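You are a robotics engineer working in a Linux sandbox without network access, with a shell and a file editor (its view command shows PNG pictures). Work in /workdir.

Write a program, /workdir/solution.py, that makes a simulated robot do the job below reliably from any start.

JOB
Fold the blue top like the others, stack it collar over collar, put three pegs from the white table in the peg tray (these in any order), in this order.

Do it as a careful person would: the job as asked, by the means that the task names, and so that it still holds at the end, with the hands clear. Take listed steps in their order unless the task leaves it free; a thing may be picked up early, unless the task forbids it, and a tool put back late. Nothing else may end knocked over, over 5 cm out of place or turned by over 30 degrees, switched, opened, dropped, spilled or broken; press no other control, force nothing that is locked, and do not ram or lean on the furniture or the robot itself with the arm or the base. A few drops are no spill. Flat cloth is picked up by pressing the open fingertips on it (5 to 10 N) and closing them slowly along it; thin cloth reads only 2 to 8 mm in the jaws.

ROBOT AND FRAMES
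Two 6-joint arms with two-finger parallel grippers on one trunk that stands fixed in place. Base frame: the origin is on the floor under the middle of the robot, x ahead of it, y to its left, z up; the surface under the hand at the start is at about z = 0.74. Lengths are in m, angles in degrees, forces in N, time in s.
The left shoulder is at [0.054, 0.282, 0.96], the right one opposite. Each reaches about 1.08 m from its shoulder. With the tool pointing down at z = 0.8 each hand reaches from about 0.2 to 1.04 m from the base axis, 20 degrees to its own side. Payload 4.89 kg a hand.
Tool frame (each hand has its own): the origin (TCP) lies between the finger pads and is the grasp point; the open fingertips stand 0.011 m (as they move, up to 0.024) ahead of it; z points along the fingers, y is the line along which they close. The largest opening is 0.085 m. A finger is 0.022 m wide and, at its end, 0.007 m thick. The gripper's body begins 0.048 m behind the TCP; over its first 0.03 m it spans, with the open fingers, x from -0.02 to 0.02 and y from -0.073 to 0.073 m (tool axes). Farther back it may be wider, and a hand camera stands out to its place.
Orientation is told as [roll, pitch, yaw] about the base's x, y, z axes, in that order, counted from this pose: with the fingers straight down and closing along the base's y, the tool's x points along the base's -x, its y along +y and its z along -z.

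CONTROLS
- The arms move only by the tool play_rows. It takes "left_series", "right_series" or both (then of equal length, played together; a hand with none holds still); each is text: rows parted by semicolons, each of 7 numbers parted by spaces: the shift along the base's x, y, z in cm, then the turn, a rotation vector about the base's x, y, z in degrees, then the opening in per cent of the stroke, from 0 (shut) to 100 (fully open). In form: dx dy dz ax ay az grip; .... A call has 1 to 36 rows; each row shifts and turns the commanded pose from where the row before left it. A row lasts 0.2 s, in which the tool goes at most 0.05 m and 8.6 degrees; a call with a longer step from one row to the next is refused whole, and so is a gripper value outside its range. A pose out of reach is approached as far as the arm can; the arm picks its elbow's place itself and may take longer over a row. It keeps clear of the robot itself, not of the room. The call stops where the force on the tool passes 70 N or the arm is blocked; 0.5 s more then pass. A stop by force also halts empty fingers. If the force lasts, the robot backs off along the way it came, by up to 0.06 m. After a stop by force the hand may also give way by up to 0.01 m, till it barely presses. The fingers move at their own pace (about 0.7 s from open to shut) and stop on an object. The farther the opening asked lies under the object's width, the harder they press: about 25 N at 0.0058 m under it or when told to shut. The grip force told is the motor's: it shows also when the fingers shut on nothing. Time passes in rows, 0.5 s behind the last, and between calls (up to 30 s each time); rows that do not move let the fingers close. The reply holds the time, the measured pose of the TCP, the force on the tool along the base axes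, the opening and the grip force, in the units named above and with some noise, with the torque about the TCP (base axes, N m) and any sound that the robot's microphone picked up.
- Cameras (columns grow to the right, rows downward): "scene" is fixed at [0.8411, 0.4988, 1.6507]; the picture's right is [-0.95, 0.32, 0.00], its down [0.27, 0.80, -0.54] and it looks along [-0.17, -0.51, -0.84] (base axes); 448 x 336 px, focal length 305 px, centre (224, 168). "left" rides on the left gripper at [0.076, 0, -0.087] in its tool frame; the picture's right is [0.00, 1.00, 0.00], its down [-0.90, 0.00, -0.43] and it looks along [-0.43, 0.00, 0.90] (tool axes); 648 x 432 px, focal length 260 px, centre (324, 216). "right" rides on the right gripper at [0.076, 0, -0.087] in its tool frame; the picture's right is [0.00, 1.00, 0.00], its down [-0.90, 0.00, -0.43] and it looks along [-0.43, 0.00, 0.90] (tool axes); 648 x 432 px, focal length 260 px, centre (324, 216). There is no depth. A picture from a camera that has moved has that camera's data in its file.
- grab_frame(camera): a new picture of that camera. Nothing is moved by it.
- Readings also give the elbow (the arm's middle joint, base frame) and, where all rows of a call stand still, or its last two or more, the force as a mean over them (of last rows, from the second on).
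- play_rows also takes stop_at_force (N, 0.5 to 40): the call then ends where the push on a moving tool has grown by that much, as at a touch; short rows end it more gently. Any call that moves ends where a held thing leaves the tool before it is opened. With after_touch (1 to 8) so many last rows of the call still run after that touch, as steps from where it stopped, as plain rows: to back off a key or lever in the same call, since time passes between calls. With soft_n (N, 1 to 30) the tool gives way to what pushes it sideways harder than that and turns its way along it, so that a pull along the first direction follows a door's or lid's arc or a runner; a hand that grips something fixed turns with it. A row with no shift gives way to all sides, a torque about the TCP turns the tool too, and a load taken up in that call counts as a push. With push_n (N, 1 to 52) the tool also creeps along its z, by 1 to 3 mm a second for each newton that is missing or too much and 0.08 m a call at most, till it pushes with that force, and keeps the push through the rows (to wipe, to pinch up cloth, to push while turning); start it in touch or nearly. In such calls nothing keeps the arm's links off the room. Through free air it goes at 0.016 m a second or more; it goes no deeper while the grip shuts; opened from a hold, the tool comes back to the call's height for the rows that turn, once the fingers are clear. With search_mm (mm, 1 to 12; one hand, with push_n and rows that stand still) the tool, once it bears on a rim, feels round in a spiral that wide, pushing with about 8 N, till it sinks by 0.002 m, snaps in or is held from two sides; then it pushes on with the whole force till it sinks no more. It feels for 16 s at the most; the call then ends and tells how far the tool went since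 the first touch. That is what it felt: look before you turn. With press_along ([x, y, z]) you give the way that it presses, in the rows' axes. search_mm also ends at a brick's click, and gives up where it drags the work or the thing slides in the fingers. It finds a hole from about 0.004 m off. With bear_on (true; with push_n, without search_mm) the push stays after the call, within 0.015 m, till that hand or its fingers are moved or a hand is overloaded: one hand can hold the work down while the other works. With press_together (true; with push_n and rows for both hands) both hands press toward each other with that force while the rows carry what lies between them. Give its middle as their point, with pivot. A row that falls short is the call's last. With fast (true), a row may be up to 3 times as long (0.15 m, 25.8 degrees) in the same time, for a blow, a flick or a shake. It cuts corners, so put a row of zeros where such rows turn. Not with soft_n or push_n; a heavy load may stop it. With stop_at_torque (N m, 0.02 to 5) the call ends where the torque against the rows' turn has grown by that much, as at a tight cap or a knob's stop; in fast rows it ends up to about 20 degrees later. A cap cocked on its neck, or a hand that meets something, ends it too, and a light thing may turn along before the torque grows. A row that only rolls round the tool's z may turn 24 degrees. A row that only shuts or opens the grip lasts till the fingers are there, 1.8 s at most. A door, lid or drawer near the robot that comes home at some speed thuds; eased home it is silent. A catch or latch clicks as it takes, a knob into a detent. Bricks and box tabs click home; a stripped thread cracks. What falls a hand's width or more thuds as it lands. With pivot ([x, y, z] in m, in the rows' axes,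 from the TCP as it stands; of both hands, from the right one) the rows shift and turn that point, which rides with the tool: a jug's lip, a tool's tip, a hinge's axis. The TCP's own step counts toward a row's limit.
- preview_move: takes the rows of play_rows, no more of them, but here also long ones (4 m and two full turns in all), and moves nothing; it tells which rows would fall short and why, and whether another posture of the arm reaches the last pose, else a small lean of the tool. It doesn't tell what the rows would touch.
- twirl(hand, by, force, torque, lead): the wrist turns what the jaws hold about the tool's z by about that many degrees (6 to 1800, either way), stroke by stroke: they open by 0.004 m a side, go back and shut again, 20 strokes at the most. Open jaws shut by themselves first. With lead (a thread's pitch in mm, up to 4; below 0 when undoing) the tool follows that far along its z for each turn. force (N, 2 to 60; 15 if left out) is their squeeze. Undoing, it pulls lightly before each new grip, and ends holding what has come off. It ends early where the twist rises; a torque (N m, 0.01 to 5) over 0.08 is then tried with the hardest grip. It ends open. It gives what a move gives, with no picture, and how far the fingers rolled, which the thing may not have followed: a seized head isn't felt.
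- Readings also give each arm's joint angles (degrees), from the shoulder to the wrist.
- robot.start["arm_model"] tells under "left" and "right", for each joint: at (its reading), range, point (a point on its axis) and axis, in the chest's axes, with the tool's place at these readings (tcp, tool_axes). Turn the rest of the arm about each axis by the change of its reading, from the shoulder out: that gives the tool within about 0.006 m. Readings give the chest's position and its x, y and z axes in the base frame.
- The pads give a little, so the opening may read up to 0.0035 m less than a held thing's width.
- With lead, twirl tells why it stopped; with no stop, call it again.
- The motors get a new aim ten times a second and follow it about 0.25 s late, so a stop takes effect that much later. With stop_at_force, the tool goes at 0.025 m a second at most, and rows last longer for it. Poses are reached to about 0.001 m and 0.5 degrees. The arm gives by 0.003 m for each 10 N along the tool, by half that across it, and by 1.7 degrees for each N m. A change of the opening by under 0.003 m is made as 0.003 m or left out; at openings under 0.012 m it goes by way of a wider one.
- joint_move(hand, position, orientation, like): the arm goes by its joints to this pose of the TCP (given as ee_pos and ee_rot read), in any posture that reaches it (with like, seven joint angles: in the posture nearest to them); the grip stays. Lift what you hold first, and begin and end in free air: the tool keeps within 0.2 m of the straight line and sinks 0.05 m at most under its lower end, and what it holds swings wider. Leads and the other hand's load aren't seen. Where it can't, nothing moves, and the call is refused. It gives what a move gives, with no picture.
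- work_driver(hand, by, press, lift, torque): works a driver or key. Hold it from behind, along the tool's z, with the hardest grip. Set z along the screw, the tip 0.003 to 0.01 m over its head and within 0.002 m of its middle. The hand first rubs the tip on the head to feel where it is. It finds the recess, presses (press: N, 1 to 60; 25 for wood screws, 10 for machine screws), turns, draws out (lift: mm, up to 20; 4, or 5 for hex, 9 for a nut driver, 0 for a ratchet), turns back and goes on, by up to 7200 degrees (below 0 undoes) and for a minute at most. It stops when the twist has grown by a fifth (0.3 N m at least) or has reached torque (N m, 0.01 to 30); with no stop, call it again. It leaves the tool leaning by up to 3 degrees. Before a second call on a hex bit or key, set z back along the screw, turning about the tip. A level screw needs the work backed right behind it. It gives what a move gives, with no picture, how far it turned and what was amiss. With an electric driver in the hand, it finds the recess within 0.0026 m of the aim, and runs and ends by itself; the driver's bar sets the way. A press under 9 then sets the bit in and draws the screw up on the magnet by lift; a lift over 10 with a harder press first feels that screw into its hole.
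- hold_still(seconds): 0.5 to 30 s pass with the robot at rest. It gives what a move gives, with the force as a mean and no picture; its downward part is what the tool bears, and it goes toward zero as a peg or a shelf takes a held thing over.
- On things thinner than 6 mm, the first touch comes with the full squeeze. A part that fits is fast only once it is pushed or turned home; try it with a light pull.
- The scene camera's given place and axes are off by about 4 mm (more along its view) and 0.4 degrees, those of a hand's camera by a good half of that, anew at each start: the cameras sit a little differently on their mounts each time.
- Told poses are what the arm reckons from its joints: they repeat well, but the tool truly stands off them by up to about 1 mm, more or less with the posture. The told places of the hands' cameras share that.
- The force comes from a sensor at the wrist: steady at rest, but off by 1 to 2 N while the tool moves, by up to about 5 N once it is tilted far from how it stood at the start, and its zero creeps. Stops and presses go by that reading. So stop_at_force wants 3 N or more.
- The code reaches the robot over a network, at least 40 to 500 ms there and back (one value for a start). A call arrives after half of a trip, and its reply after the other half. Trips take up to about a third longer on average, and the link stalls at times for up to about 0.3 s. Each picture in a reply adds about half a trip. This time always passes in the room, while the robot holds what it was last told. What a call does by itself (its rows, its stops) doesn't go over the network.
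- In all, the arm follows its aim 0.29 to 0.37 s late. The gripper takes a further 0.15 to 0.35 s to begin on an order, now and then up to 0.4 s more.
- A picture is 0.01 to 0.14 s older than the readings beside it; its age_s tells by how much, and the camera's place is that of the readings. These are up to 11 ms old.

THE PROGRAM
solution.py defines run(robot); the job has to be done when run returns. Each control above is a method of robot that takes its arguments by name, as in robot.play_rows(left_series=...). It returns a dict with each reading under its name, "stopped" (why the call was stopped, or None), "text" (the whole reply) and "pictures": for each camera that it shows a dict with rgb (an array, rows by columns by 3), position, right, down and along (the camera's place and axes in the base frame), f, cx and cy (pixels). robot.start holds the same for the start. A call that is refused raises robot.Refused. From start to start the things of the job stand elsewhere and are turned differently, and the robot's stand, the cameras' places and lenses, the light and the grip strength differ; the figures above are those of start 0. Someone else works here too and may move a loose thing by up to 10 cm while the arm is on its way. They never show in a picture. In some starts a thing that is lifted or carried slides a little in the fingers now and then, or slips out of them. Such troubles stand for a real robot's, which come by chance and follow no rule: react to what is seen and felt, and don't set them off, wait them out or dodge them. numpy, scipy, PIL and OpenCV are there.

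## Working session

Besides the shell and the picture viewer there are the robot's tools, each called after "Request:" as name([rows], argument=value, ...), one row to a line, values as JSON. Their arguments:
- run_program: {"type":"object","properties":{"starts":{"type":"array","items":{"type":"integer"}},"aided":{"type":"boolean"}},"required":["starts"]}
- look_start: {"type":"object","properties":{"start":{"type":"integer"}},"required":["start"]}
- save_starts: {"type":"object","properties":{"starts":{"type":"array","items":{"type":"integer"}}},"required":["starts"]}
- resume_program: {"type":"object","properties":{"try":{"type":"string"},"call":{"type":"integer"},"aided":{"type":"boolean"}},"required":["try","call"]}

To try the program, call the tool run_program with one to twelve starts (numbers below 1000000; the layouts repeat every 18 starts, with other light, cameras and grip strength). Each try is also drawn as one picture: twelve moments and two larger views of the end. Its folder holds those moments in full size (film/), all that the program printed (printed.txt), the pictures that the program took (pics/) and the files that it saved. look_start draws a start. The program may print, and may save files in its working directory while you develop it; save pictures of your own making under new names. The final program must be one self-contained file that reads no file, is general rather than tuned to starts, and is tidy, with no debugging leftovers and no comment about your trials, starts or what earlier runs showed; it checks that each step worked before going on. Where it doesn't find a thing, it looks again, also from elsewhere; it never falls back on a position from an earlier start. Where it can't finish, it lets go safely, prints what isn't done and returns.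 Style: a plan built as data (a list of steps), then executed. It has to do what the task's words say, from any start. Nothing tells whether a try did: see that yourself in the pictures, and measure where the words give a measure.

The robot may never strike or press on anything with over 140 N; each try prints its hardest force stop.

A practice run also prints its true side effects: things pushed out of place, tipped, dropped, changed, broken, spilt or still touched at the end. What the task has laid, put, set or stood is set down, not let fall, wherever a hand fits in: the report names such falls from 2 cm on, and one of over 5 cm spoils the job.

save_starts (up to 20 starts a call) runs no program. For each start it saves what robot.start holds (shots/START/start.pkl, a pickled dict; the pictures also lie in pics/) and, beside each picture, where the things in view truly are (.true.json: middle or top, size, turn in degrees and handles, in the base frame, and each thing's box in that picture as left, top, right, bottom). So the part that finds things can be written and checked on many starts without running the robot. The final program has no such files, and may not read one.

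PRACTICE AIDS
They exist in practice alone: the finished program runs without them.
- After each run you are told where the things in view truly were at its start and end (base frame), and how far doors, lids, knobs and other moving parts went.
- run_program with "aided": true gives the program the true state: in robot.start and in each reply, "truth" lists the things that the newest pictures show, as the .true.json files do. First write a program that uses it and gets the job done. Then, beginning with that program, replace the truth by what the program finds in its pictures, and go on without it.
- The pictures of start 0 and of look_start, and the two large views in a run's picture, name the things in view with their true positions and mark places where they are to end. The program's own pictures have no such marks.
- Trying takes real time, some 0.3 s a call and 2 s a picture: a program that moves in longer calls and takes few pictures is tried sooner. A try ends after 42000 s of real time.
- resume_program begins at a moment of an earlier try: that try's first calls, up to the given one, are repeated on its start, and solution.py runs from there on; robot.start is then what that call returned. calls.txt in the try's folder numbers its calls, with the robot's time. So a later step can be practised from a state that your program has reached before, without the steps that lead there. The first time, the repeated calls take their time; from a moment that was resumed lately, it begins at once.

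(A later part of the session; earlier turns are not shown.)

```bash
cd /workdir; sed -n 292,605p src/d_job.py
```

```text
        """Picks up the peg with the hand that reaches both it and the destination best. Returns that hand."""
        hand = min(HANDS, key=lambda h: max(0.86, *distance(h, [peg.origin, destination])) + 0.001 * SIDE[h])
        pegs = self.loose_pegs([self.peer(hand, peg.origin, peg.ground + 0.19, destination)])
        if not pegs:
            raise Failed('the peg is no longer where it was')
        peg = min(pegs, key=lambda p: np.linalg.norm(p.origin - peg.origin))
        self.go({hand: [To(peg.origin, peg.ground + 0.06, jaw_yaw(peg.v, heading(hand, peg.origin)), jaws=0.045),
                        To(z=peg.ground + 0.0045), To(z=peg.ground + 0.005, jaws=0.008, rows=4)]})
        if self.arms.width(hand) < 0.012:
            self.go({hand: [To(jaws=0.045, rows=2), To(z=0.9)]})
            raise Failed('the fingers missed the peg')
        return hand

    def set_peg_down(self, hand, xy, yaw, z):
        width = self.arms.width(hand)
        self.go({hand: [To(xy, max(self.arms.z(hand), 0.83), yaw), To(z=z + 0.022)]})
        if self.arms.width(hand) < 0.012:
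            raise Failed('the peg slipped out of the fingers')
        self.arms.move({hand: [To(z=z)]}, stop_at_force=4)
        self.go({hand: [To(jaws=width + 0.006, z=self.arms.z(hand) + 0.0001, rows=3), To(z=0.86)]})

    def park_pegs(self):
        """Moves the pegs that lie where the top is to be folded; they go into the tray only after the stacking."""
        for _ in range(6):
            pegs = self.scan_for_pegs(PEGS)
            corners = self.tray.at(*rectangle(TRAY_SIZE).T)
            tray = swept(corners, corners + (0 if self.tray_spot is None else self.tray_spot - self.tray.origin))
            free = clearance(self.busy if self.tray_spot is None else self.busy | tray)
            in_the_way = [p for p in pegs if sample(free, p.at(np.array([-0.038, 0, 0.038]), 0)).min() < 0.03]
            if not in_the_way:
                return None
            for peg in in_the_way:
                taken = self.busy | tray
                for neighbour in pegs:
                    taken = taken | footprint(neighbour, (0.076, 0.022))
                spot = nearest_cell((clearance(taken) > 0.075) & footprint(self.table, TABLE_SIZE - 0.11)
                                    & (distance('right', GRID) < 0.86) & (GRID[..., 0] > 0.36), (peg.origin + self.tray.origin) / 2)
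                if spot is None:
                    raise Failed('there is no room to put a peg aside')
                hand = self.take_peg(peg, spot)
                self.carry({hand: [To(z=0.83)]})
                self.set_peg_down(hand, spot, self.arms.yaw(hand), TABLE + 0.0055)
                peg.origin = spot
        raise Failed('pegs stay in the way')

    def make_room(self):
        """Slides the basket, and the tray if need be, out of the way."""
        def clear_of_top():
            needed = max(self.line.origin[1] + 0.28, self.place.at(*WHOLE.T)[:, 1].max() + 0.02)
            if self.basket.at(*rectangle(BASKET_SIZE - 0.02).T)[:, 1].min() > needed:
                return Frame(self.basket.origin, self.basket.turn)
            y = np.clip(needed + BASKET_SIZE[1] / 2, self.basket.origin[1], self.end - BASKET_SIZE[1] / 2 + 0.01)
            return Frame((self.basket.origin[0], y), 0)

        if self.tray_spot is not None:
            self.slide(self.tray, lambda: Frame(self.tray_spot, self.tray.turn))
        self.slide(self.basket, clear_of_top)

    def put_back(self):
        for box in (self.basket, self.tray):
            if box.home:
                self.slide(box, lambda: box.home)
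                box.home = None

    def fill_tray(self):
        slots = np.array([0.026, -0.026, 0.0])
        for _ in range(2 * PEGS):
            pegs = self.scan_for_pegs(PEGS - self.pegs_in)
            if not pegs:
                return None if self.pegs_in >= PEGS else 'only %d pegs were found' % self.pegs_in
            for peg in sorted(pegs, key=lambda p: np.linalg.norm(p.origin - self.tray.origin)):
                hand = self.take_peg(peg, self.tray.origin)
                self.carry({hand: [To(z=0.83), To(self.tray.origin, 0.95, heading(hand, self.tray.origin))]})
                picture = self.arms.picture(hand)
                self.tray.see([picture])
                level, _ = colour_map([picture], orange, TABLE + 0.015)
                filled = [(sample(level, self.tray.at(*np.mgrid[s - 0.01:s + 0.011:CELL, -0.03:0.03:CELL])) > 0.4).mean() for s in slots]
                slot = np.argmin(np.maximum(filled, 0.15))
                self.go({hand: [To(z=0.83)]})
                self.set_peg_down(hand, self.tray.at(slots[slot], 0), jaw_yaw(self.tray.u, self.arms.yaw(hand)),
                                  TABLE + (0.011 if slots[slot] else 0.017))
                self.pegs_in += 1
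        raise Failed('pegs stay outside the tray')

    def withdraw(self):
        self.go({h: [self.rise(h), To([0.48, 0.3 * SIDE[h]], 1.08, 0, (0, 0), STROKE)] for h in HANDS})

    # -- spreading the top

    def lane(self):
        """x and y of the middle of the line along which the hanging top is laid out."""
        return max(self.edge + 0.19, 0.5), self.line.origin[1]

    def out_of_basket(self):
        """Waypoints with which the left hand lifts the top out of the basket and trails it along the lane; None if it is not in there."""
        basket, (x, y) = self.basket, self.lane()
        picture = self.peer('left', basket.origin, 1.1, (x, y - 0.08))
        heap = self.cloth([picture], TABLE + 0.04)
        if basket.outside(heap.points.mean(0), BASKET_SIZE) > 0:
            return None
        basket.see([picture])
        xy = basket.origin if heap.inside(basket.origin)[0] > 0.04 else heap.points.mean(0)
        z = TABLE + max(0.026 - 0.002 * self.grabs, 0.014)
        self.grabs += 1
        self.go({'left': [To(xy, 0.86, wrap(basket.turn, 180), jaws=0.06)], 'right': [To([x, y - 0.38], 1.02, 90)]})
        return [To(z=z), To(xy + Y * 0.004, z + 0.001, jaws=0, rows=3), To(z=z + 0.004, rows=4), To(xy - Y * 0.05, 1.076),
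                To([x, y - 0.08], 1.056, 0), To([x, y - 0.06], 0.996), To([x, y + 0.18], 0.836)]

    def off_the_table(self):
        """Pinches the top where it lies, by its upper half if that can be told. Returns the hand and its waypoints along the lane."""
        x, y = self.lane()
        top = (self.cloth([self.peer('right', self.pile.origin, 1.15)], PILE_TOP + 0.015) if self.stacked
               else self.cloth(self.overlook(self.line, 0.2)))
        by_print, wanted = self.corner is None and top.shows_print(), self.corner
        if by_print:
            wanted = np.median(top.marks, axis=0) + 0.03 * Y
        elif wanted is None:
            wanted = top.extreme(direction(30 - 120 * self.tangles))    # from another side each time
            self.tangles += 1
        points = top.points if by_print or self.stacked else top.rim
        points = points[np.abs(self.pile.outside(points, PILE_SIZE)) > 0.04]
        if len(points) == 0:
            raise Failed('there is no place to take the top by')
        point, self.corner = points[np.linalg.norm(points - wanted, axis=1).argmin()], None
        on_pile = self.pile.outside(point, PILE_SIZE) < 0
        hand = 'left' if distance('left', point) < max(0.98, distance('right', point)) else 'right'
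        high, low = np.array([x, y - 0.18]), pulled_in(hand, np.array([x, y + 0.24]), 0.77, -Y)
        self.make_way(hand, point, high, low)
        inward = normal(direction(heading(hand, point))) if by_print else top.inward(point)
        self.pinch({hand: Spot(point - inward * 0.01 * by_print, inward, heading(hand, point))},
                   level=(PILE_TOP if on_pile else TABLE) + 0.004 * by_print)
        return hand, [To(z=0.87), To(z=1.2) if on_pile else To([x, y - 0.1], 1.1), To(high, 1.31, 0, direction(heading(hand, high)) * 40),
                      To(rows=2), To([x, y - 0.16], 1.27), To(low, 0.82, lean=(0, 0))]

    def take_corner(self):
        """Lets the top hang and lays it down; the right hand takes the end that hung lowest."""
        arms, (x, y) = self.arms, self.lane()
        hand, way = 'left', self.in_basket and self.out_of_basket()
        if not way:
            self.in_basket = False
            hand, way = self.off_the_table()
        held, view = way[-1].xy, To([x, y - 0.08], 1.05, 90, (0, 0), STROKE)
        self.carry({hand: way, **({'right': [To()] * (len(way) - 1) + [view]} if hand == 'left' else {})}, [hand])
        self.in_basket = self.stacked = False
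        if hand == 'right':
            self.go({'right': [To(z=0.78), To(jaws=0.04, rows=3), To(z=0.9), view]})
        top = self.cloth([arms.picture('right')])
        rim = top.rim[top.rim[:, 1] < held[1] - 0.05]
        if len(rim) == 0:
            raise Failed('the top did not trail out')
        end = rim[np.linalg.norm(rim - held, axis=1).argmax()]
        end = top.extreme(end - held, end)
        inward = unit(top.inward(end) + unit(held - end))
        self.pinch({'right': Spot(end, inward, angle(inward) - 90)})

    def take_opposite_corner(self):
        """The right hand lets the top hang from its corner; the left hand takes the sleeve that hangs lowest."""
        arms, (x, y) = self.arms, self.lane()
        high = pulled_in('right', np.array([x, y + 0.15]), 1.34, -Y)
        for twist in (-35, -75):
            self.carry({'right': [To(z=arms.z('right') + 0.04), To(high - Y * 0.12, 0.98),
                                  To(high, 1.31, twist, direction(heading('right', high)) * 50), To(rows=2),
                                  To(high - Y * 0.01, 1.25), To(high - Y * 0.35, 0.976, lean=(0, 0))],
                        'left': [To(jaws=0.06, rows=3), To([x - 0.05, min(y + 0.42, self.end - 0.15)], 1.02, -90), To(jaws=STROKE),
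                                 To(), To(), To(high)]}, ['right'])
            top = self.cloth([arms.picture('left')])
            end = top.extreme(Y)
            tip = top.extreme([-1, 0.5], end, 0.17)
            flank = top.rim[(top.rim[:, 1] < tip[1]) & (top.rim[:, 1] > tip[1] - 0.17) & (top.rim[:, 0] < end[0] + 0.05)]
            hull = cv2.convexHull(top.rim.astype('f4'))
            armpit = max((cv2.pointPolygonTest(hull, tuple(map(float, p)), True) for p in flank), default=0)
            if armpit > 0.014:
                break
        inward = top.inward(tip)
        self.pinch({'left': Spot(tip, inward, angle(inward) + 90)})

    def take_sleeves(self):
        """Lays the top down by its diagonal, which shows the other sleeve, and takes that with the right hand."""
        arms = self.arms
        line = Frame((max(self.edge + 0.015, 0.35), self.line.origin[1]), 0)
        level = {h: 0 for h in HANDS}
        self.carry(together(abreast(line, 0.34, 1.116, 0.44), abreast(line, 0.41, 1.076, 0.46, level),
                            abreast(line, 0.07, 0.806, 0.456, lean=(0, 0)), abreast(line, 0, 0.756, 0.456)))
        self.go({'right': release('right', arms.xy('right'), 0.756, -X) + [To(upright_at('right', line.at(0.23, -0.09), 1.13), 1.13, 90, jaws=STROKE)]})
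        top = self.cloth([arms.picture('right')])
        frame, share = top.fit(half(1, FLANK), range(180, 270, 8))
        tip = top.extreme(frame.v, frame.at(*CUFF_TOP), 0.06)
        apart = np.linalg.norm(tip - arms.xy('left'))
        if not top.shows_print():
            self.corner = tip if share > 0.8 else None
            raise Failed('the front of the top does not show')
        if share < 0.58 or not 0.33 < apart < 0.56:
            raise Failed('the second sleeve does not show')
        self.pinch({'right': Spot(tip, -frame.v, angle(-frame.v) - 90)})

    def lay_by_sleeves(self):
        """Lets the top hang from its sleeves and lays it down, the hem away from the robot."""
        arms, line = self.arms, self.line
        apart = min(np.linalg.norm(arms.xy('left') - arms.xy('right')) - 0.004, 0.475)
        level = {h: 0 for h in HANDS}
        self.carry(together({h: To(z=0.8) for h in HANDS}, abreast(line, 0.25, 1.1, apart - 0.01, level, (15, 0)),
                            abreast(line, 0.42, 1.17, apart, lean=(25, 0)), abreast(line, 0.42, 1.14, apart),
                            abreast(line, 0.09, 0.84, apart, lean=(0, 0)), abreast(line, 0, 0.757, apart)))
        self.top = self.cloth(self.overlook(line, 0.17, first={h: release(h, arms.xy(h), 0.757, -X) for h in HANDS}))
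        hem = np.linspace(*self.hem_corners(), 9)
        if self.top.area < 0.112 or not 0.29 < np.linalg.norm(hem[0] - hem[-1]) < 0.36 or self.top.inside(hem).max() > 0.025:
            return 'the hem does not lie open'
        return None

    def hem_corners(self):
        """The left and the right corner of the top's far end."""
        far = self.top.rim[self.top.rim[:, 0] > self.top.rim[:, 0].max() - 0.13]
        return [self.top.extreme(out, far[np.argmax(far @ out)], 0.02) for out in (X + 0.75 * Y, X - 0.75 * Y)]

    def lay_by_hem(self):
        """Lets the top hang from the corners of its hem and lays it out flat, face down, on the folding place."""
        arms, place = self.arms, self.place
        yaws = {h: place.turn - 45 * SIDE[h] for h in HANDS}
        spots = {h: Spot(corner, self.top.inward(corner), yaws[h]) for h, corner in zip(HANDS, self.hem_corners())}
        if np.linalg.norm(spots['left'].edge - spots['right'].edge) < 0.2:
            raise Failed('the hem is bunched')
        self.pinch(spots)
        self.carry({h: [To(arms.xy(h) - 0.04 * X, 0.86)] for h in HANDS})
        apart = self.stretch(0.296)
        stages = [abreast(place, a, z, apart, yaws, (0, 0))
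                  for a, z in ((0.2, 1.04), (0.01, 1.25), (-0.005, 1.22), (0.04, 1.16), (0.409, 0.83), (0.458, 0.757))]
        for stage in stages[1:4]:
            stage['right'].lean = -15 * place.u     # keeps that wrist off the left upper arm
        self.carry(together(*stages))
        combs = {h: release(h, arms.xy(h), 0.757, unit(place.u + SIDE[h] * place.v)) for h in HANDS}
        self.top = self.cloth(self.overlook(place, 0.22, first=combs))
        on_table = WHOLE if place.origin[0] > self.edge - 0.015 else BELOW_SHOULDERS
        self.frame, share = self.top.fit(on_table, place.turn + np.arange(-18, 19, 6))
        if self.top.shows_print():
            self.corner = self.top.extreme(-X - Y)
            raise Failed('the top lies face up')
        narrowest = min(self.side_at('left', a) + self.side_at('right', a) for a in (0.28, 0.36, 0.44))
        return 'the top does not lie flat' if share < 0.6 or narrowest < 0.3 else None

    # -- folding

    def outline(self):
        """The top's outline along and across its frame."""
        self.top = self.top or self.cloth(self.overlook(self.frame, 0.24))
        return self.frame.local(self.top.rim).T

    def overhang(self):
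        """How far the top's collar end hangs over the table's near edge."""
        return max(0.0, self.edge - self.frame.origin[0])

    def side_at(self, hand, at):
        """How far the top's side stands out from its middle."""
        a, b = self.outline()
        return np.max(SIDE[hand] * b[np.abs(a - at) < 0.01], initial=0.0)

    def fold_in(self, hand, held, line):
        """Waypoints that carry the held edge over the fold line of its side, and waypoints that let it go."""
        frame, side, thickness = self.frame, SIDE[hand], self.arms.width(hand)
        a, b = frame.local(held)
        if abs(b) > line + 0.03:
            line += np.clip(5 * (thickness - 0.0037), 0, 0.016)     # a thick wad takes more of the body along
        flap = max(abs(b) - line, 0.02)
        start, way = self.arms.xy(hand), -side * frame.v
        z = TABLE + 0.022 + 0.03 * flap
        end = pulled_in(hand, frame.at(a, side * (line - flap + 0.008)), z, -frame.u)
        arc = [To(start + (end - start) * along, z + flap * height, lean=(0, 0), step=0.035)
               for along, height in ((0.15, 0.35), (0.5, 0.62), (0.85, 0.35), (1, 0))]
        return arc, release(hand, end, z, way, 0.016 if abs(b) > line else 0.026)

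    def wide_places(self, at, reach):
        """For each side that is not yet folded in within reach of at: the point of the outline to take it by."""
        a, b = self.outline()
        near, places = np.abs(a - at) < reach, {}
        for h in HANDS:
            out = near & (b * SIDE[h] > 0.128)
            if out.sum() > 8:
                places[h] = self.top.rim[out][np.argmax((b * SIDE[h] - 1.2 * np.abs(a - at))[out])]
        return places

    def fold_sides(self, spots, line):
        """Pinches the sides of the top at once and folds them in, one after the other."""
        frame = self.frame
        for h in set(HANDS) - set(spots):
            self.go({h: [self.aside(h, frame.at(0.24, 0)[1])]})
        held, comb = self.pinch(spots, 0.038), {}
        if 'right' in held:
            arc, comb['right'] = self.fold_in('right', held['right'], line)
            self.carry({'right': arc, **({'left': [To(lean=-frame.v * 12), To(lean=-frame.v * 26)]} if 'left' in held else {})})
        if 'left' in held:
            if comb:
                self.go({'right': comb.pop('right') + [To(frame.at(frame.local(held['right'])[0], -0.42), 0.95, lean=(0, 0))]})
            arc, comb['left'] = self.fold_in('left', held['left'], line)
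            self.carry({'left': arc})
        self.top = self.cloth(self.overlook(frame, 0.24, first=comb))

    def side_spot(self, hand, a):
        while a > 0.36 and not reaches(hand, self.frame.at(a, SIDE[hand] * 0.06), TABLE + 0.022):
            a -= 0.005
        return Spot(self.frame.at(a, SIDE[hand] * self.side_at(hand, a)), -SIDE[hand] * self.frame.v, self.frame.turn)

    def fold_hems(self):
        spots = {h: self.side_spot(h, self.frame.local(point)[0]) for h, point in self.wide_places(HEM[0] - 0.04, 0.04).items()}
        if spots:
            self.fold_sides(spots, HEM_LINE)
        return 'a corner of the hem still sticks out' if self.wide_places(HEM[0] - 0.02, 0.03) else None

    def fold_sleeves(self):
        frame = self.frame
        cuffs = self.wide_places(0.16 - self.overhang() / 2, 0.16)     # shoulders that hang over the edge follow less readily
        spots = {h: Spot(cuff, unit(self.top.inward(cuff) - SIDE[h] * frame.v), frame.turn) for h, cuff in cuffs.items()}
        if spots:
            self.fold_sides(spots, SLEEVE_LINE)
        return 'a sleeve still sticks out' if self.wide_places(0.16, 0.16) else None
```

```bash
cd /workdir; cat src/b_vision.py src/c_layout.py
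```

```text
# ---------------------------------------------------------------- seeing

class Frame:
    """A place and a turn on the table: u is its first axis, v lies to the left of it."""

    def __init__(self, origin, turn):
        self.origin, self.turn = np.asarray(origin, float), turn
        self.u = direction(turn)
        self.v = normal(self.u)

    def at(self, a, b):
        return self.origin + np.multiply.outer(a, self.u) + np.multiply.outer(b, self.v)

    def local(self, points):
        return (np.asarray(points) - self.origin) @ np.array([self.u, self.v]).T

    def outside(self, points, size):
        """Distance of points from a rectangle of this size round the origin, negative within."""
        beyond = np.abs(self.local(points)) - np.asarray(size) / 2
        return np.linalg.norm(np.maximum(beyond, 0), axis=-1) + np.minimum(beyond.max(-1), 0)


def rectangle(size):
    """Closed anticlockwise outline."""
    return np.array([(1, -1), (1, 1), (-1, 1), (-1, -1), (1, -1)]) * np.asarray(size) / 2


def along_outline(corners, spacing=0.008):
    """Evenly spread points of an outline, and the way to the left at each."""
    ends = np.asarray(corners, float)
    parts = [np.linspace(a, b, max(2, int(np.linalg.norm(b - a) / spacing)), endpoint=False) for a, b in zip(ends, ends[1:])]
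    points = np.vstack(parts)
    return points, np.array([unit(normal(d)) for d in np.gradient(points, axis=0)])


CELL = 0.002
GRID = np.stack(np.meshgrid(np.arange(0.1, 1.45, CELL), np.arange(-1.0, 1.4, CELL), indexing='ij'), -1).astype('f4')

# Half of the open gripper as a hand's camera sees it, in focal lengths from the picture's centre.
GRIPPER = np.array([(-2.0, 1.2), (-1.25, 0.66), (-0.96, 0.44), (-0.68, 0.42), (-0.49, 0.16), (-0.42, 0.125),
                    (-0.305, 0.14), (-0.305, 0.29), (-0.41, 0.52), (-0.42, 0.66)])


def sample(image, points):
    """Values of an image on GRID at points of the table."""
    cells = np.moveaxis((np.asarray(points) - GRID[0, 0]) / CELL, -1, 0)
    return ndimage.map_coordinates(image, cells, order=1, mode='nearest')


def unhidden(picture):
    """Pixels of a hand's picture that its gripper leaves free."""
    outline = np.vstack([GRIPPER, GRIPPER[::-1] * [-1, 1]])
    if not picture.get('jaws_open', True):
        outline = cv2.convexHull(outline.astype('f4'))[:, 0]
    outline = outline * picture['f'] + [picture['cx'], picture['cy']]
    return cv2.fillPoly(np.ones(picture['rgb'].shape[:2], 'f4'), [outline.astype('i4')], 0)


def top_view(picture, z):
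    """The white-balanced picture laid on the level plane at height z, and where it is in view."""
    axes = np.array([picture['right'], picture['down'], picture['along']])
    rays = GRID @ axes[:, :2].T.astype('f4') + (axes @ ([0, 0, z] - np.asarray(picture['position']))).astype('f4')
    pixels = picture['f'] * rays[..., :2] / np.maximum(rays[..., 2:], 1e-3) + [picture['cx'] - 0.5, picture['cy'] - 0.5]
    pixels = pixels.astype('f4')
    rgb = cv2.GaussianBlur(picture['rgb'].astype('f4'), (0, 0), 0.7)
    some = rgb[::4, ::4].reshape(-1, 3)
    order = np.argsort(some.sum(1))
    white = np.median(some[order[int(0.6 * len(order)):int(0.9 * len(order))]], axis=0)
    seen = cv2.remap(unhidden(picture), pixels, None, cv2.INTER_LINEAR) > 0.99
    return cv2.remap(rgb / white, pixels, None, cv2.INTER_LINEAR), seen


def excess(a, b):
    return (a - b) / (a + b + 0.1)


# For each colour a measure that is about 0 on the table and about 1 on the thing.
def blue(r, g, b):
    return np.minimum(excess(b, r), 3 * excess(b, g) + 0.25) / 0.31


def yellow(r, g, b):
    return np.minimum(excess(g, b) / 0.44, (0.2 - np.abs(excess(r, g) - 0.04)) / 0.12)


def green(r, g, b):
    return np.minimum(excess(g, r) / 0.35, excess(g, b) / 0.27)


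def orange(r, g, b):
    return np.minimum(excess(r, g) / 0.22, excess(r, b) / 0.5)


def colour_map(pictures, colour, z):
    """How far each cell of GRID has the colour (0 to 1), the nearest camera counting most, and where it was seen."""
    total, weight = np.zeros(GRID.shape[:2]), np.zeros(GRID.shape[:2])
    for picture in pictures:
        rgb, seen = top_view(picture, z)
        level = colour(*cv2.split(rgb))
        strong = seen & (level > 0.55)
        if strong.sum() > 1500:
            around = seen & ~strong & (cv2.blur(strong.astype('f4'), (25, 25)) > 0.01)
            low, high = np.median(level[around]), np.median(level[strong])
            level = (level - low) / (high - low)
        trust = seen / (0.1 ** 2 + ((GRID - picture['position'][:2]) ** 2).sum(-1)) ** 2
        total += trust * np.clip(level, -2, 1)
        weight += trust
    return total / np.maximum(weight, 1e-9), weight > 0


class Shape:
    """Silhouette of the largest patch of a colour on a level plane."""

    def __init__(self, pictures, colour, z, within=True):
        level, self.seen = colour_map(pictures, colour, z)
        labels, _ = ndimage.label((level > 0.4) & within)
        patch = (labels == 1 + np.argmax(np.bincount(labels.ravel(), minlength=2)[1:])).astype('u1')
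        rims = cv2.findContours(patch, cv2.RETR_EXTERNAL, cv2.CHAIN_APPROX_NONE)[0]
        filled = cv2.drawContours(patch, rims, -1, 1, cv2.FILLED)
        self.mask = filled > 0
        self.points = GRID[self.mask].astype(float)
        self.area = len(self.points) * CELL ** 2
        self.marks = GRID[self.mask & (level < -0.4)]
        self.rim = rims[0][:, 0, ::-1] * CELL + GRID[0, 0] if rims else np.zeros((0, 2))
        self.depth = (cv2.distanceTransform(filled, cv2.DIST_L2, 5) - cv2.distanceTransform(1 - filled, cv2.DIST_L2, 5)) * CELL

    def inside(self, points):
        """Distance from the outline, positive within."""
        return sample(self.depth, np.atleast_2d(points))

    def shows_print(self):
        return len(self.marks) > 60

    def whole(self):
        """Whether all of the outline was in view."""
        return self.area > 0 and self.seen[self.depth > -0.006].all()

    def extreme(self, way, near=None, radius=0.05):
        """The point of the outline (within radius of near) that stands out farthest along way."""
        rim = self.rim
        if near is not None:
            distance = np.linalg.norm(rim - near, axis=1)
            rim = rim[distance < max(radius, distance.min() + 0.02)]
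        score = rim @ unit(way)
        best = rim[score > score.max() - 0.003]
        return best[np.argmin(np.linalg.norm(best - best.mean(0), axis=1))]

    def inward(self, point):
        """The way into the shape from a point of its outline."""
        return unit(self.points[np.linalg.norm(self.points - point, axis=1) < 0.035].mean(0) - point + 1e-5 * X)

    def fit(self, outline, turns):
        """Best place for an outline that has the shape to its left: (frame, share of it that fits)."""
        points, inward = along_outline(outline)
        middle = points.mean(0)
        probes = np.vstack([points + 0.008 * inward, points - 0.008 * inward]) - middle
        wanted = np.repeat([0.008, -0.008], len(points))

        def misses(turn, places):
            return np.abs(self.inside(places[:, None] + Frame((0, 0), turn).at(*probes.T)) - wanted)

        def cost(turn, places):
            return np.minimum(misses(turn, places), 0.025).mean(1)

        low, high = self.rim.min(0), self.rim.max(0) + 0.001
        places = np.mgrid[low[0]:high[0]:0.016, low[1]:high[1]:0.016].reshape(2, -1).T
        coarse = []
        for turn in turns:
            costs = cost(turn, places)
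            coarse.append((costs.min(), turn, *places[costs.argmin()]))
        frame = polish(cost, [c[1:] for c in sorted(coarse)[:3]])
        share = (misses(frame.turn, frame.origin[None]) < 0.012).mean()
        return Frame(frame.at(*-middle), frame.turn), share

    def box(self, along):
        """Frame of the smallest rectangle round the shape, its first axis nearest to along, and its size."""
        corners = cv2.boxPoints(cv2.minAreaRect(self.rim.astype('f4')))
        turn = angle(along) + wrap(angle(corners[1] - corners[0]) - angle(along), 90)
        local = Frame((0, 0), turn).local(self.points)
        low, high = np.percentile(local, [1, 99], axis=0)
        return Frame(Frame((0, 0), turn).at(*(low + high) / 2), turn), (high - low) / 0.98


class Bundle(Frame):
    """The folded top as a picture from above shows it; u points to the end with the collar."""

    def __init__(self, picture, shape, z, along):
        frame, self.size = shape.box(along)
        super().__init__(frame.origin, frame.turn)
        self.picture, self.shape, self.rim = picture, shape, frame.local(shape.rim)
        rgb, _ = top_view(picture, z)
        grey = np.log(rgb[..., 2] + 0.05)
        self.collar, self.collar_shows = self.find_collar(cv2.GaussianBlur(grey, (0, 0), 0.7))
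        printed = cv2.dilate((blue(*cv2.split(rgb)) < 0.5).astype('u1'), np.ones((9, 9))) > 0
        slopes = np.hypot(*np.gradient(cv2.GaussianBlur(grey, (0, 0), 1.5)))[(shape.depth > 0.012) & ~printed]
        self.roughness = slopes.sum() / max(len(slopes), 1)

    def find_collar(self, grey):
        """Middle of the dark half circle of the collar's seam, and how much of that seam shows."""
        arc = np.array([direction(self.turn + turn) for turn in range(120, 241, 6)])
        necks = np.mgrid[0.04:self.size[0] / 2 + 0.015:0.003, -0.08:0.081:0.003].reshape(2, -1).T
        scores = []
        for radius in (0.058, 0.064):
            inner, on, outer = (sample(grey, self.at(*necks.T)[:, None] + arc * (radius + d)) for d in (-0.007, 0, 0.007))
            scores.append(np.tanh(((inner + outer) / 2 - on) / 0.05).mean(1))
        scores = np.max(scores, axis=0)
        return necks[scores.argmax()], scores.max()

    def fault(self, slack):
        """What keeps it from being neatly folded, or None; slack (m) is allowed for what handling may yet even out."""
        if np.any(np.abs(self.size - FOLDED_SIZE) > [0.018, 0.017 + 0.3 * slack]):
            return 'the folded top measures %.3f by %.3f m' % tuple(self.size)
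        if self.shape.area < 0.88 * self.size.prod():
            return 'the folded top is not square'
        if np.max(np.abs(self.rim) - self.size / 2) > 0.0145:
            return 'something sticks out of the folded top'
        off_middle, off_end = abs(self.collar[1]), self.size[0] / 2 - self.collar[0]
        if self.collar_shows < 0.64 - 14 * slack or off_middle > 0.024 + slack or off_end > 0.04 + slack:
            return 'the collar does not show in the middle'
        return 'the folded top is rumpled' if self.roughness > 0.035 + 1.4 * slack else None


def polish(cost, guesses):
    """The frame of least cost(turn, places) near the guesses (turn, x, y)."""
    fits = [minimize(lambda q: cost(q[0] * 300, q[None, 1:])[0], [turn / 300, x, y], method='Nelder-Mead',
                     options={'initial_simplex': [turn / 300, x, y] + np.eye(4, 3) * 0.006, 'xatol': 3e-4, 'fatol': 1})
            for turn, x, y in guesses]
    best = min(fits, key=lambda f: f.fun).x
    return Frame(best[1:], best[0] * 300)


def find_table(pictures, things):
    """The table's near edge (x) and left end (y): the straight edges that enclose the given points."""
    low, high = np.min(things, axis=0), np.max(things, axis=0)
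    views = [top_view(picture, TABLE) for picture in pictures]
    found = []
    for axis in (0, 1):
        places, across = (GRID[:, 0, 0], GRID[0, :, 1]) if axis == 0 else (GRID[0, :, 1], GRID[:, 0, 0])
        first, last = (low[1], high[1]) if axis == 0 else (found[0], found[0] + TABLE_SIZE[0])
        band = (across > first) & (across < last)
        strength = np.zeros(len(places))
        for rgb, seen in views:
            rgb, seen = np.moveaxis(rgb, axis, 0)[:, band], np.moveaxis(seen, axis, 0)[:, band]
            steps = np.abs(cv2.blur(np.roll(rgb, 2, 0) - np.roll(rgb, -2, 0), (15, 1))).sum(-1)
            valid = np.roll(seen, 3, 0) & np.roll(seen, -3, 0)
            rows = valid.sum(1) > 60
            line = np.nanmedian(np.where(valid, steps, np.nan)[rows], axis=1)
            strength[rows] = np.maximum(strength[rows], np.log1p(line / 0.03))
        score = np.sqrt(strength) + np.sqrt(np.interp(places + TABLE_SIZE[axis], places, strength))
        score[(places > low[axis] - 0.04) | (places + TABLE_SIZE[axis] < high[axis] + 0.1)] = -1
        found.append(float(places[score.argmax()]))
    return found[0], found[1] + TABLE_SIZE[1]


def find_basket(pictures, near):
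    """Frame of the basket, from the bright line of its rim, or None; u runs along its long side."""
    points, inward = along_outline(rectangle(BASKET_SIZE), 0.02)
    straight = (np.abs(points) < BASKET_SIZE / 2 - 0.035).any(1)
    points, inward = points[straight], inward[straight] * 0.008
    views = [top_view(picture, BASKET_RIM) for picture in pictures]
    greys = [np.where(seen, np.log(rgb.mean(-1) + 0.05), np.nan) for rgb, seen in views]

    def cost(turn, places):
        spots = [places[:, None] + Frame((0, 0), turn).at(*(points + k * inward).T) for k in (0, 1, -1)]
        steps = [on - beside for on, *sides in ([sample(grey, s) for s in spots] for grey in greys) for beside in sides]
        return -np.tanh(np.nan_to_num(steps) / 0.05).mean((0, 2))

    places = near + np.mgrid[-0.12:0.121:0.005, -0.12:0.121:0.005].reshape(2, -1).T
    coarse = []
    for turn in range(-90, 90, 3):
        costs = cost(turn, places)
        coarse.append((costs.min(), turn, *places[costs.argmin()]))
    frame = polish(cost, [c[1:] for c in sorted(coarse)[:4]])
    return frame if cost(frame.turn, frame.origin[None])[0] < -0.45 else None


def find_pile(pictures, within, rough=False):
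    """Frame of the pile, u pointing to the end with the collar, or None."""
    top = Shape(pictures, yellow, PILE_TOP - 0.006, within)
    if top.area < 0.4 * PILE_SIZE.prod() or not (rough or top.whole()):
        return None
    outline = rectangle(FOLDED_SIZE)
    frame, _ = top.fit(outline, range(-90, 90, 10))
    rgb, seen = top_view(min(pictures, key=lambda p: np.linalg.norm(p['position'][:2] - frame.origin)), PILE_TOP)
    grey = cv2.GaussianBlur(rgb.mean(-1), (0, 0), 1)
    seams = np.where(seen & (top.depth > 0.018), cv2.GaussianBlur(grey, (0, 0), 4) / np.maximum(grey, 0.01), 1)
    a, b = np.mgrid[0.03:0.1:CELL, -0.04:0.04:CELL]
    turn = max(frame.turn + np.arange(4) * 90, key=lambda t: sample(seams, Frame(frame.origin, t).at(a, b)).max(0).mean())
    return top.fit(outline, [wrap(turn)])[0]


def find_tray(pictures, within, rough=False):
    """Frame of the peg tray, u along its long side, or None."""
    tray = Shape(pictures, green, TRAY_RIM - 0.002, within)
    if tray.area < 0.25 * TRAY_SIZE.prod() or not (rough or tray.whole()):
        return None
    return tray.fit(rectangle(TRAY_SIZE), range(-90, 90, 10))[0]


def find_pegs(pictures, ground, within, least=0.4):
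    """Frames of the pegs that lie within the given cells, u along their length."""
    level, _ = colour_map(pictures, orange, ground + 0.011)
    mask = (level > least) & within
    labels, count = ndimage.label(cv2.dilate(mask.astype('u1'), np.ones((5, 5))))
    pegs = []
    for label in range(1, count + 1):
        points = GRID[mask & (labels == label)].astype(float)
        if len(points) < 60:
            continue
        turn = angle(np.linalg.svd(points - points.mean(0), full_matrices=False)[2][0])
        low, high = np.percentile(Frame((0, 0), turn).local(points), [2, 98], axis=0)
        if 0.045 < (high - low)[0] < 0.105 and 0.008 < (high - low)[1] < 0.045:
            pegs.append(Frame(Frame((0, 0), turn).at(*(low + high) / 2), turn))
    return pegs


# ---------------------------------------------------------------- the top's pattern and the room it needs

# Half of the flat top's outline: distance below the tips of the collar, distance from the middle.
NECK, SHOULDER, CUFF_TOP, CUFF_LOW = (0.0, 0.056), (0.049, 0.153), (0.13, 0.272), (0.212, 0.2)
ARMPIT, HEM = (0.199, 0.173), (0.478, 0.17)
HALF = np.array([(HEM[0], 0.0), HEM, ARMPIT, CUFF_LOW, CUFF_TOP, (0.082, 0.215), SHOULDER, (0.016, 0.072), NECK, (0.014, 0.0)])


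def half(side, points=HALF):
    """Those points on the given side of the pattern, ordered anticlockwise."""
    return (np.asarray(points) * [1, side])[::int(side)]


WHOLE = np.vstack([half(1), half(-1)[1:]])
FLANK = np.vstack([[(0.36, HEM[1])], HALF[2:]])
BELOW_SHOULDERS = np.vstack([half(-1, HALF[:6]), half(1, HALF[1:6])])


def cells_of(corners):
    """Cells of GRID inside a polygon."""
    pixels = np.round((np.asarray(corners) - GRID[0, 0]) / CELL)[:, ::-1].astype('i4')
    return cv2.fillPoly(np.zeros(GRID.shape[:2], 'u1'), [pixels], 1) > 0


def footprint(frame, size):
    return cells_of(frame.at(*rectangle(size).T))


def swept(*polygons):
    """Cells of GRID that a thing covers on its straight way between these places."""
    return cells_of(cv2.convexHull(np.vstack(polygons).astype('f4'))[:, 0])


def clearance(taken):
    """Distance of each cell of GRID from the taken ones."""
    return cv2.distanceTransform((~taken).astype('u1'), cv2.DIST_L2, 5) * CELL


def nearest_cell(allowed, point):
    cells = GRID[allowed].astype(float)
    return cells[np.linalg.norm(cells - point, axis=1).argmin()] if len(cells) else None


def folding_place(edge, pile, taken):
    """Frame for the flat top, collar towards the robot: left of the pile, clear of what is taken, in reach of both hands."""
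    free = clearance(taken)
    outline = along_outline(WHOLE, 0.03)[0]
    necks = np.mgrid[0.3:0.8:0.01, pile.origin[1] + 0.25:0.8:0.01].reshape(2, -1).T
    options = []
    for turn in range(-20, 21, 5):
        def spots(points):
            return necks[:, None] + Frame((0, 0), turn).at(*np.asarray(points).T)

        far = np.max([distance(h, spots(half(SIDE[h], [(0.458, 0.148), (0.42, 0.05), (0.14, -0.04)]))).max(1) for h in HANDS], axis=0)
        cramped = np.maximum(0, 0.29 - spots([(0, -0.148), (0, 0.148)])[..., 0].min(1))
        cramped += np.maximum(0, 0.3 - distance('left', spots([(0.04, 0.08)]))[:, 0])
        cramped += np.maximum(0, 0.28 - np.linalg.norm(spots([(0, -0.148)])[:, 0] - [0.06, 0.28], axis=1))
        overhang = np.maximum(0, edge + 0.025 - spots([(0.02, -0.08), (0.02, 0.08), (0.1, -0.272), (0.1, 0.272)])[..., 0].min(1))
        walled = np.maximum(0, spots([(0.458, -0.148), (0.458, 0.148)])[..., 0].max(1) - edge - WALL + 0.085)
        crowded = np.maximum(0, 0.03 - sample(free, spots(outline)).min(1))
        cost = (np.maximum(far, 0.9) + 4 * np.maximum(0, far - 1.05) + 2 * (overhang + walled) + 10 * (cramped + crowded)
                + 0.001 * abs(turn) + 0.02 * np.linalg.norm(necks - [edge + 0.06, pile.origin[1]], axis=1))
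        options.append((cost.min(), Frame(necks[cost.argmin()], turn)))
    return min(options, key=lambda option: option[0])[1]


def spreading_place(edge, taken):
    """Frame, square to the table, of the line on which the held edge of the top is laid while it is spread."""
    x = max(edge + 0.03, 0.35)
    things = GRID[taken & (GRID[..., 0] < x + 0.42)]
    return Frame((x, np.max(things[:, 1] + np.where(things[:, 0] < x + 0.12, 0.28, 0.21), initial=0.0)), 0)
```

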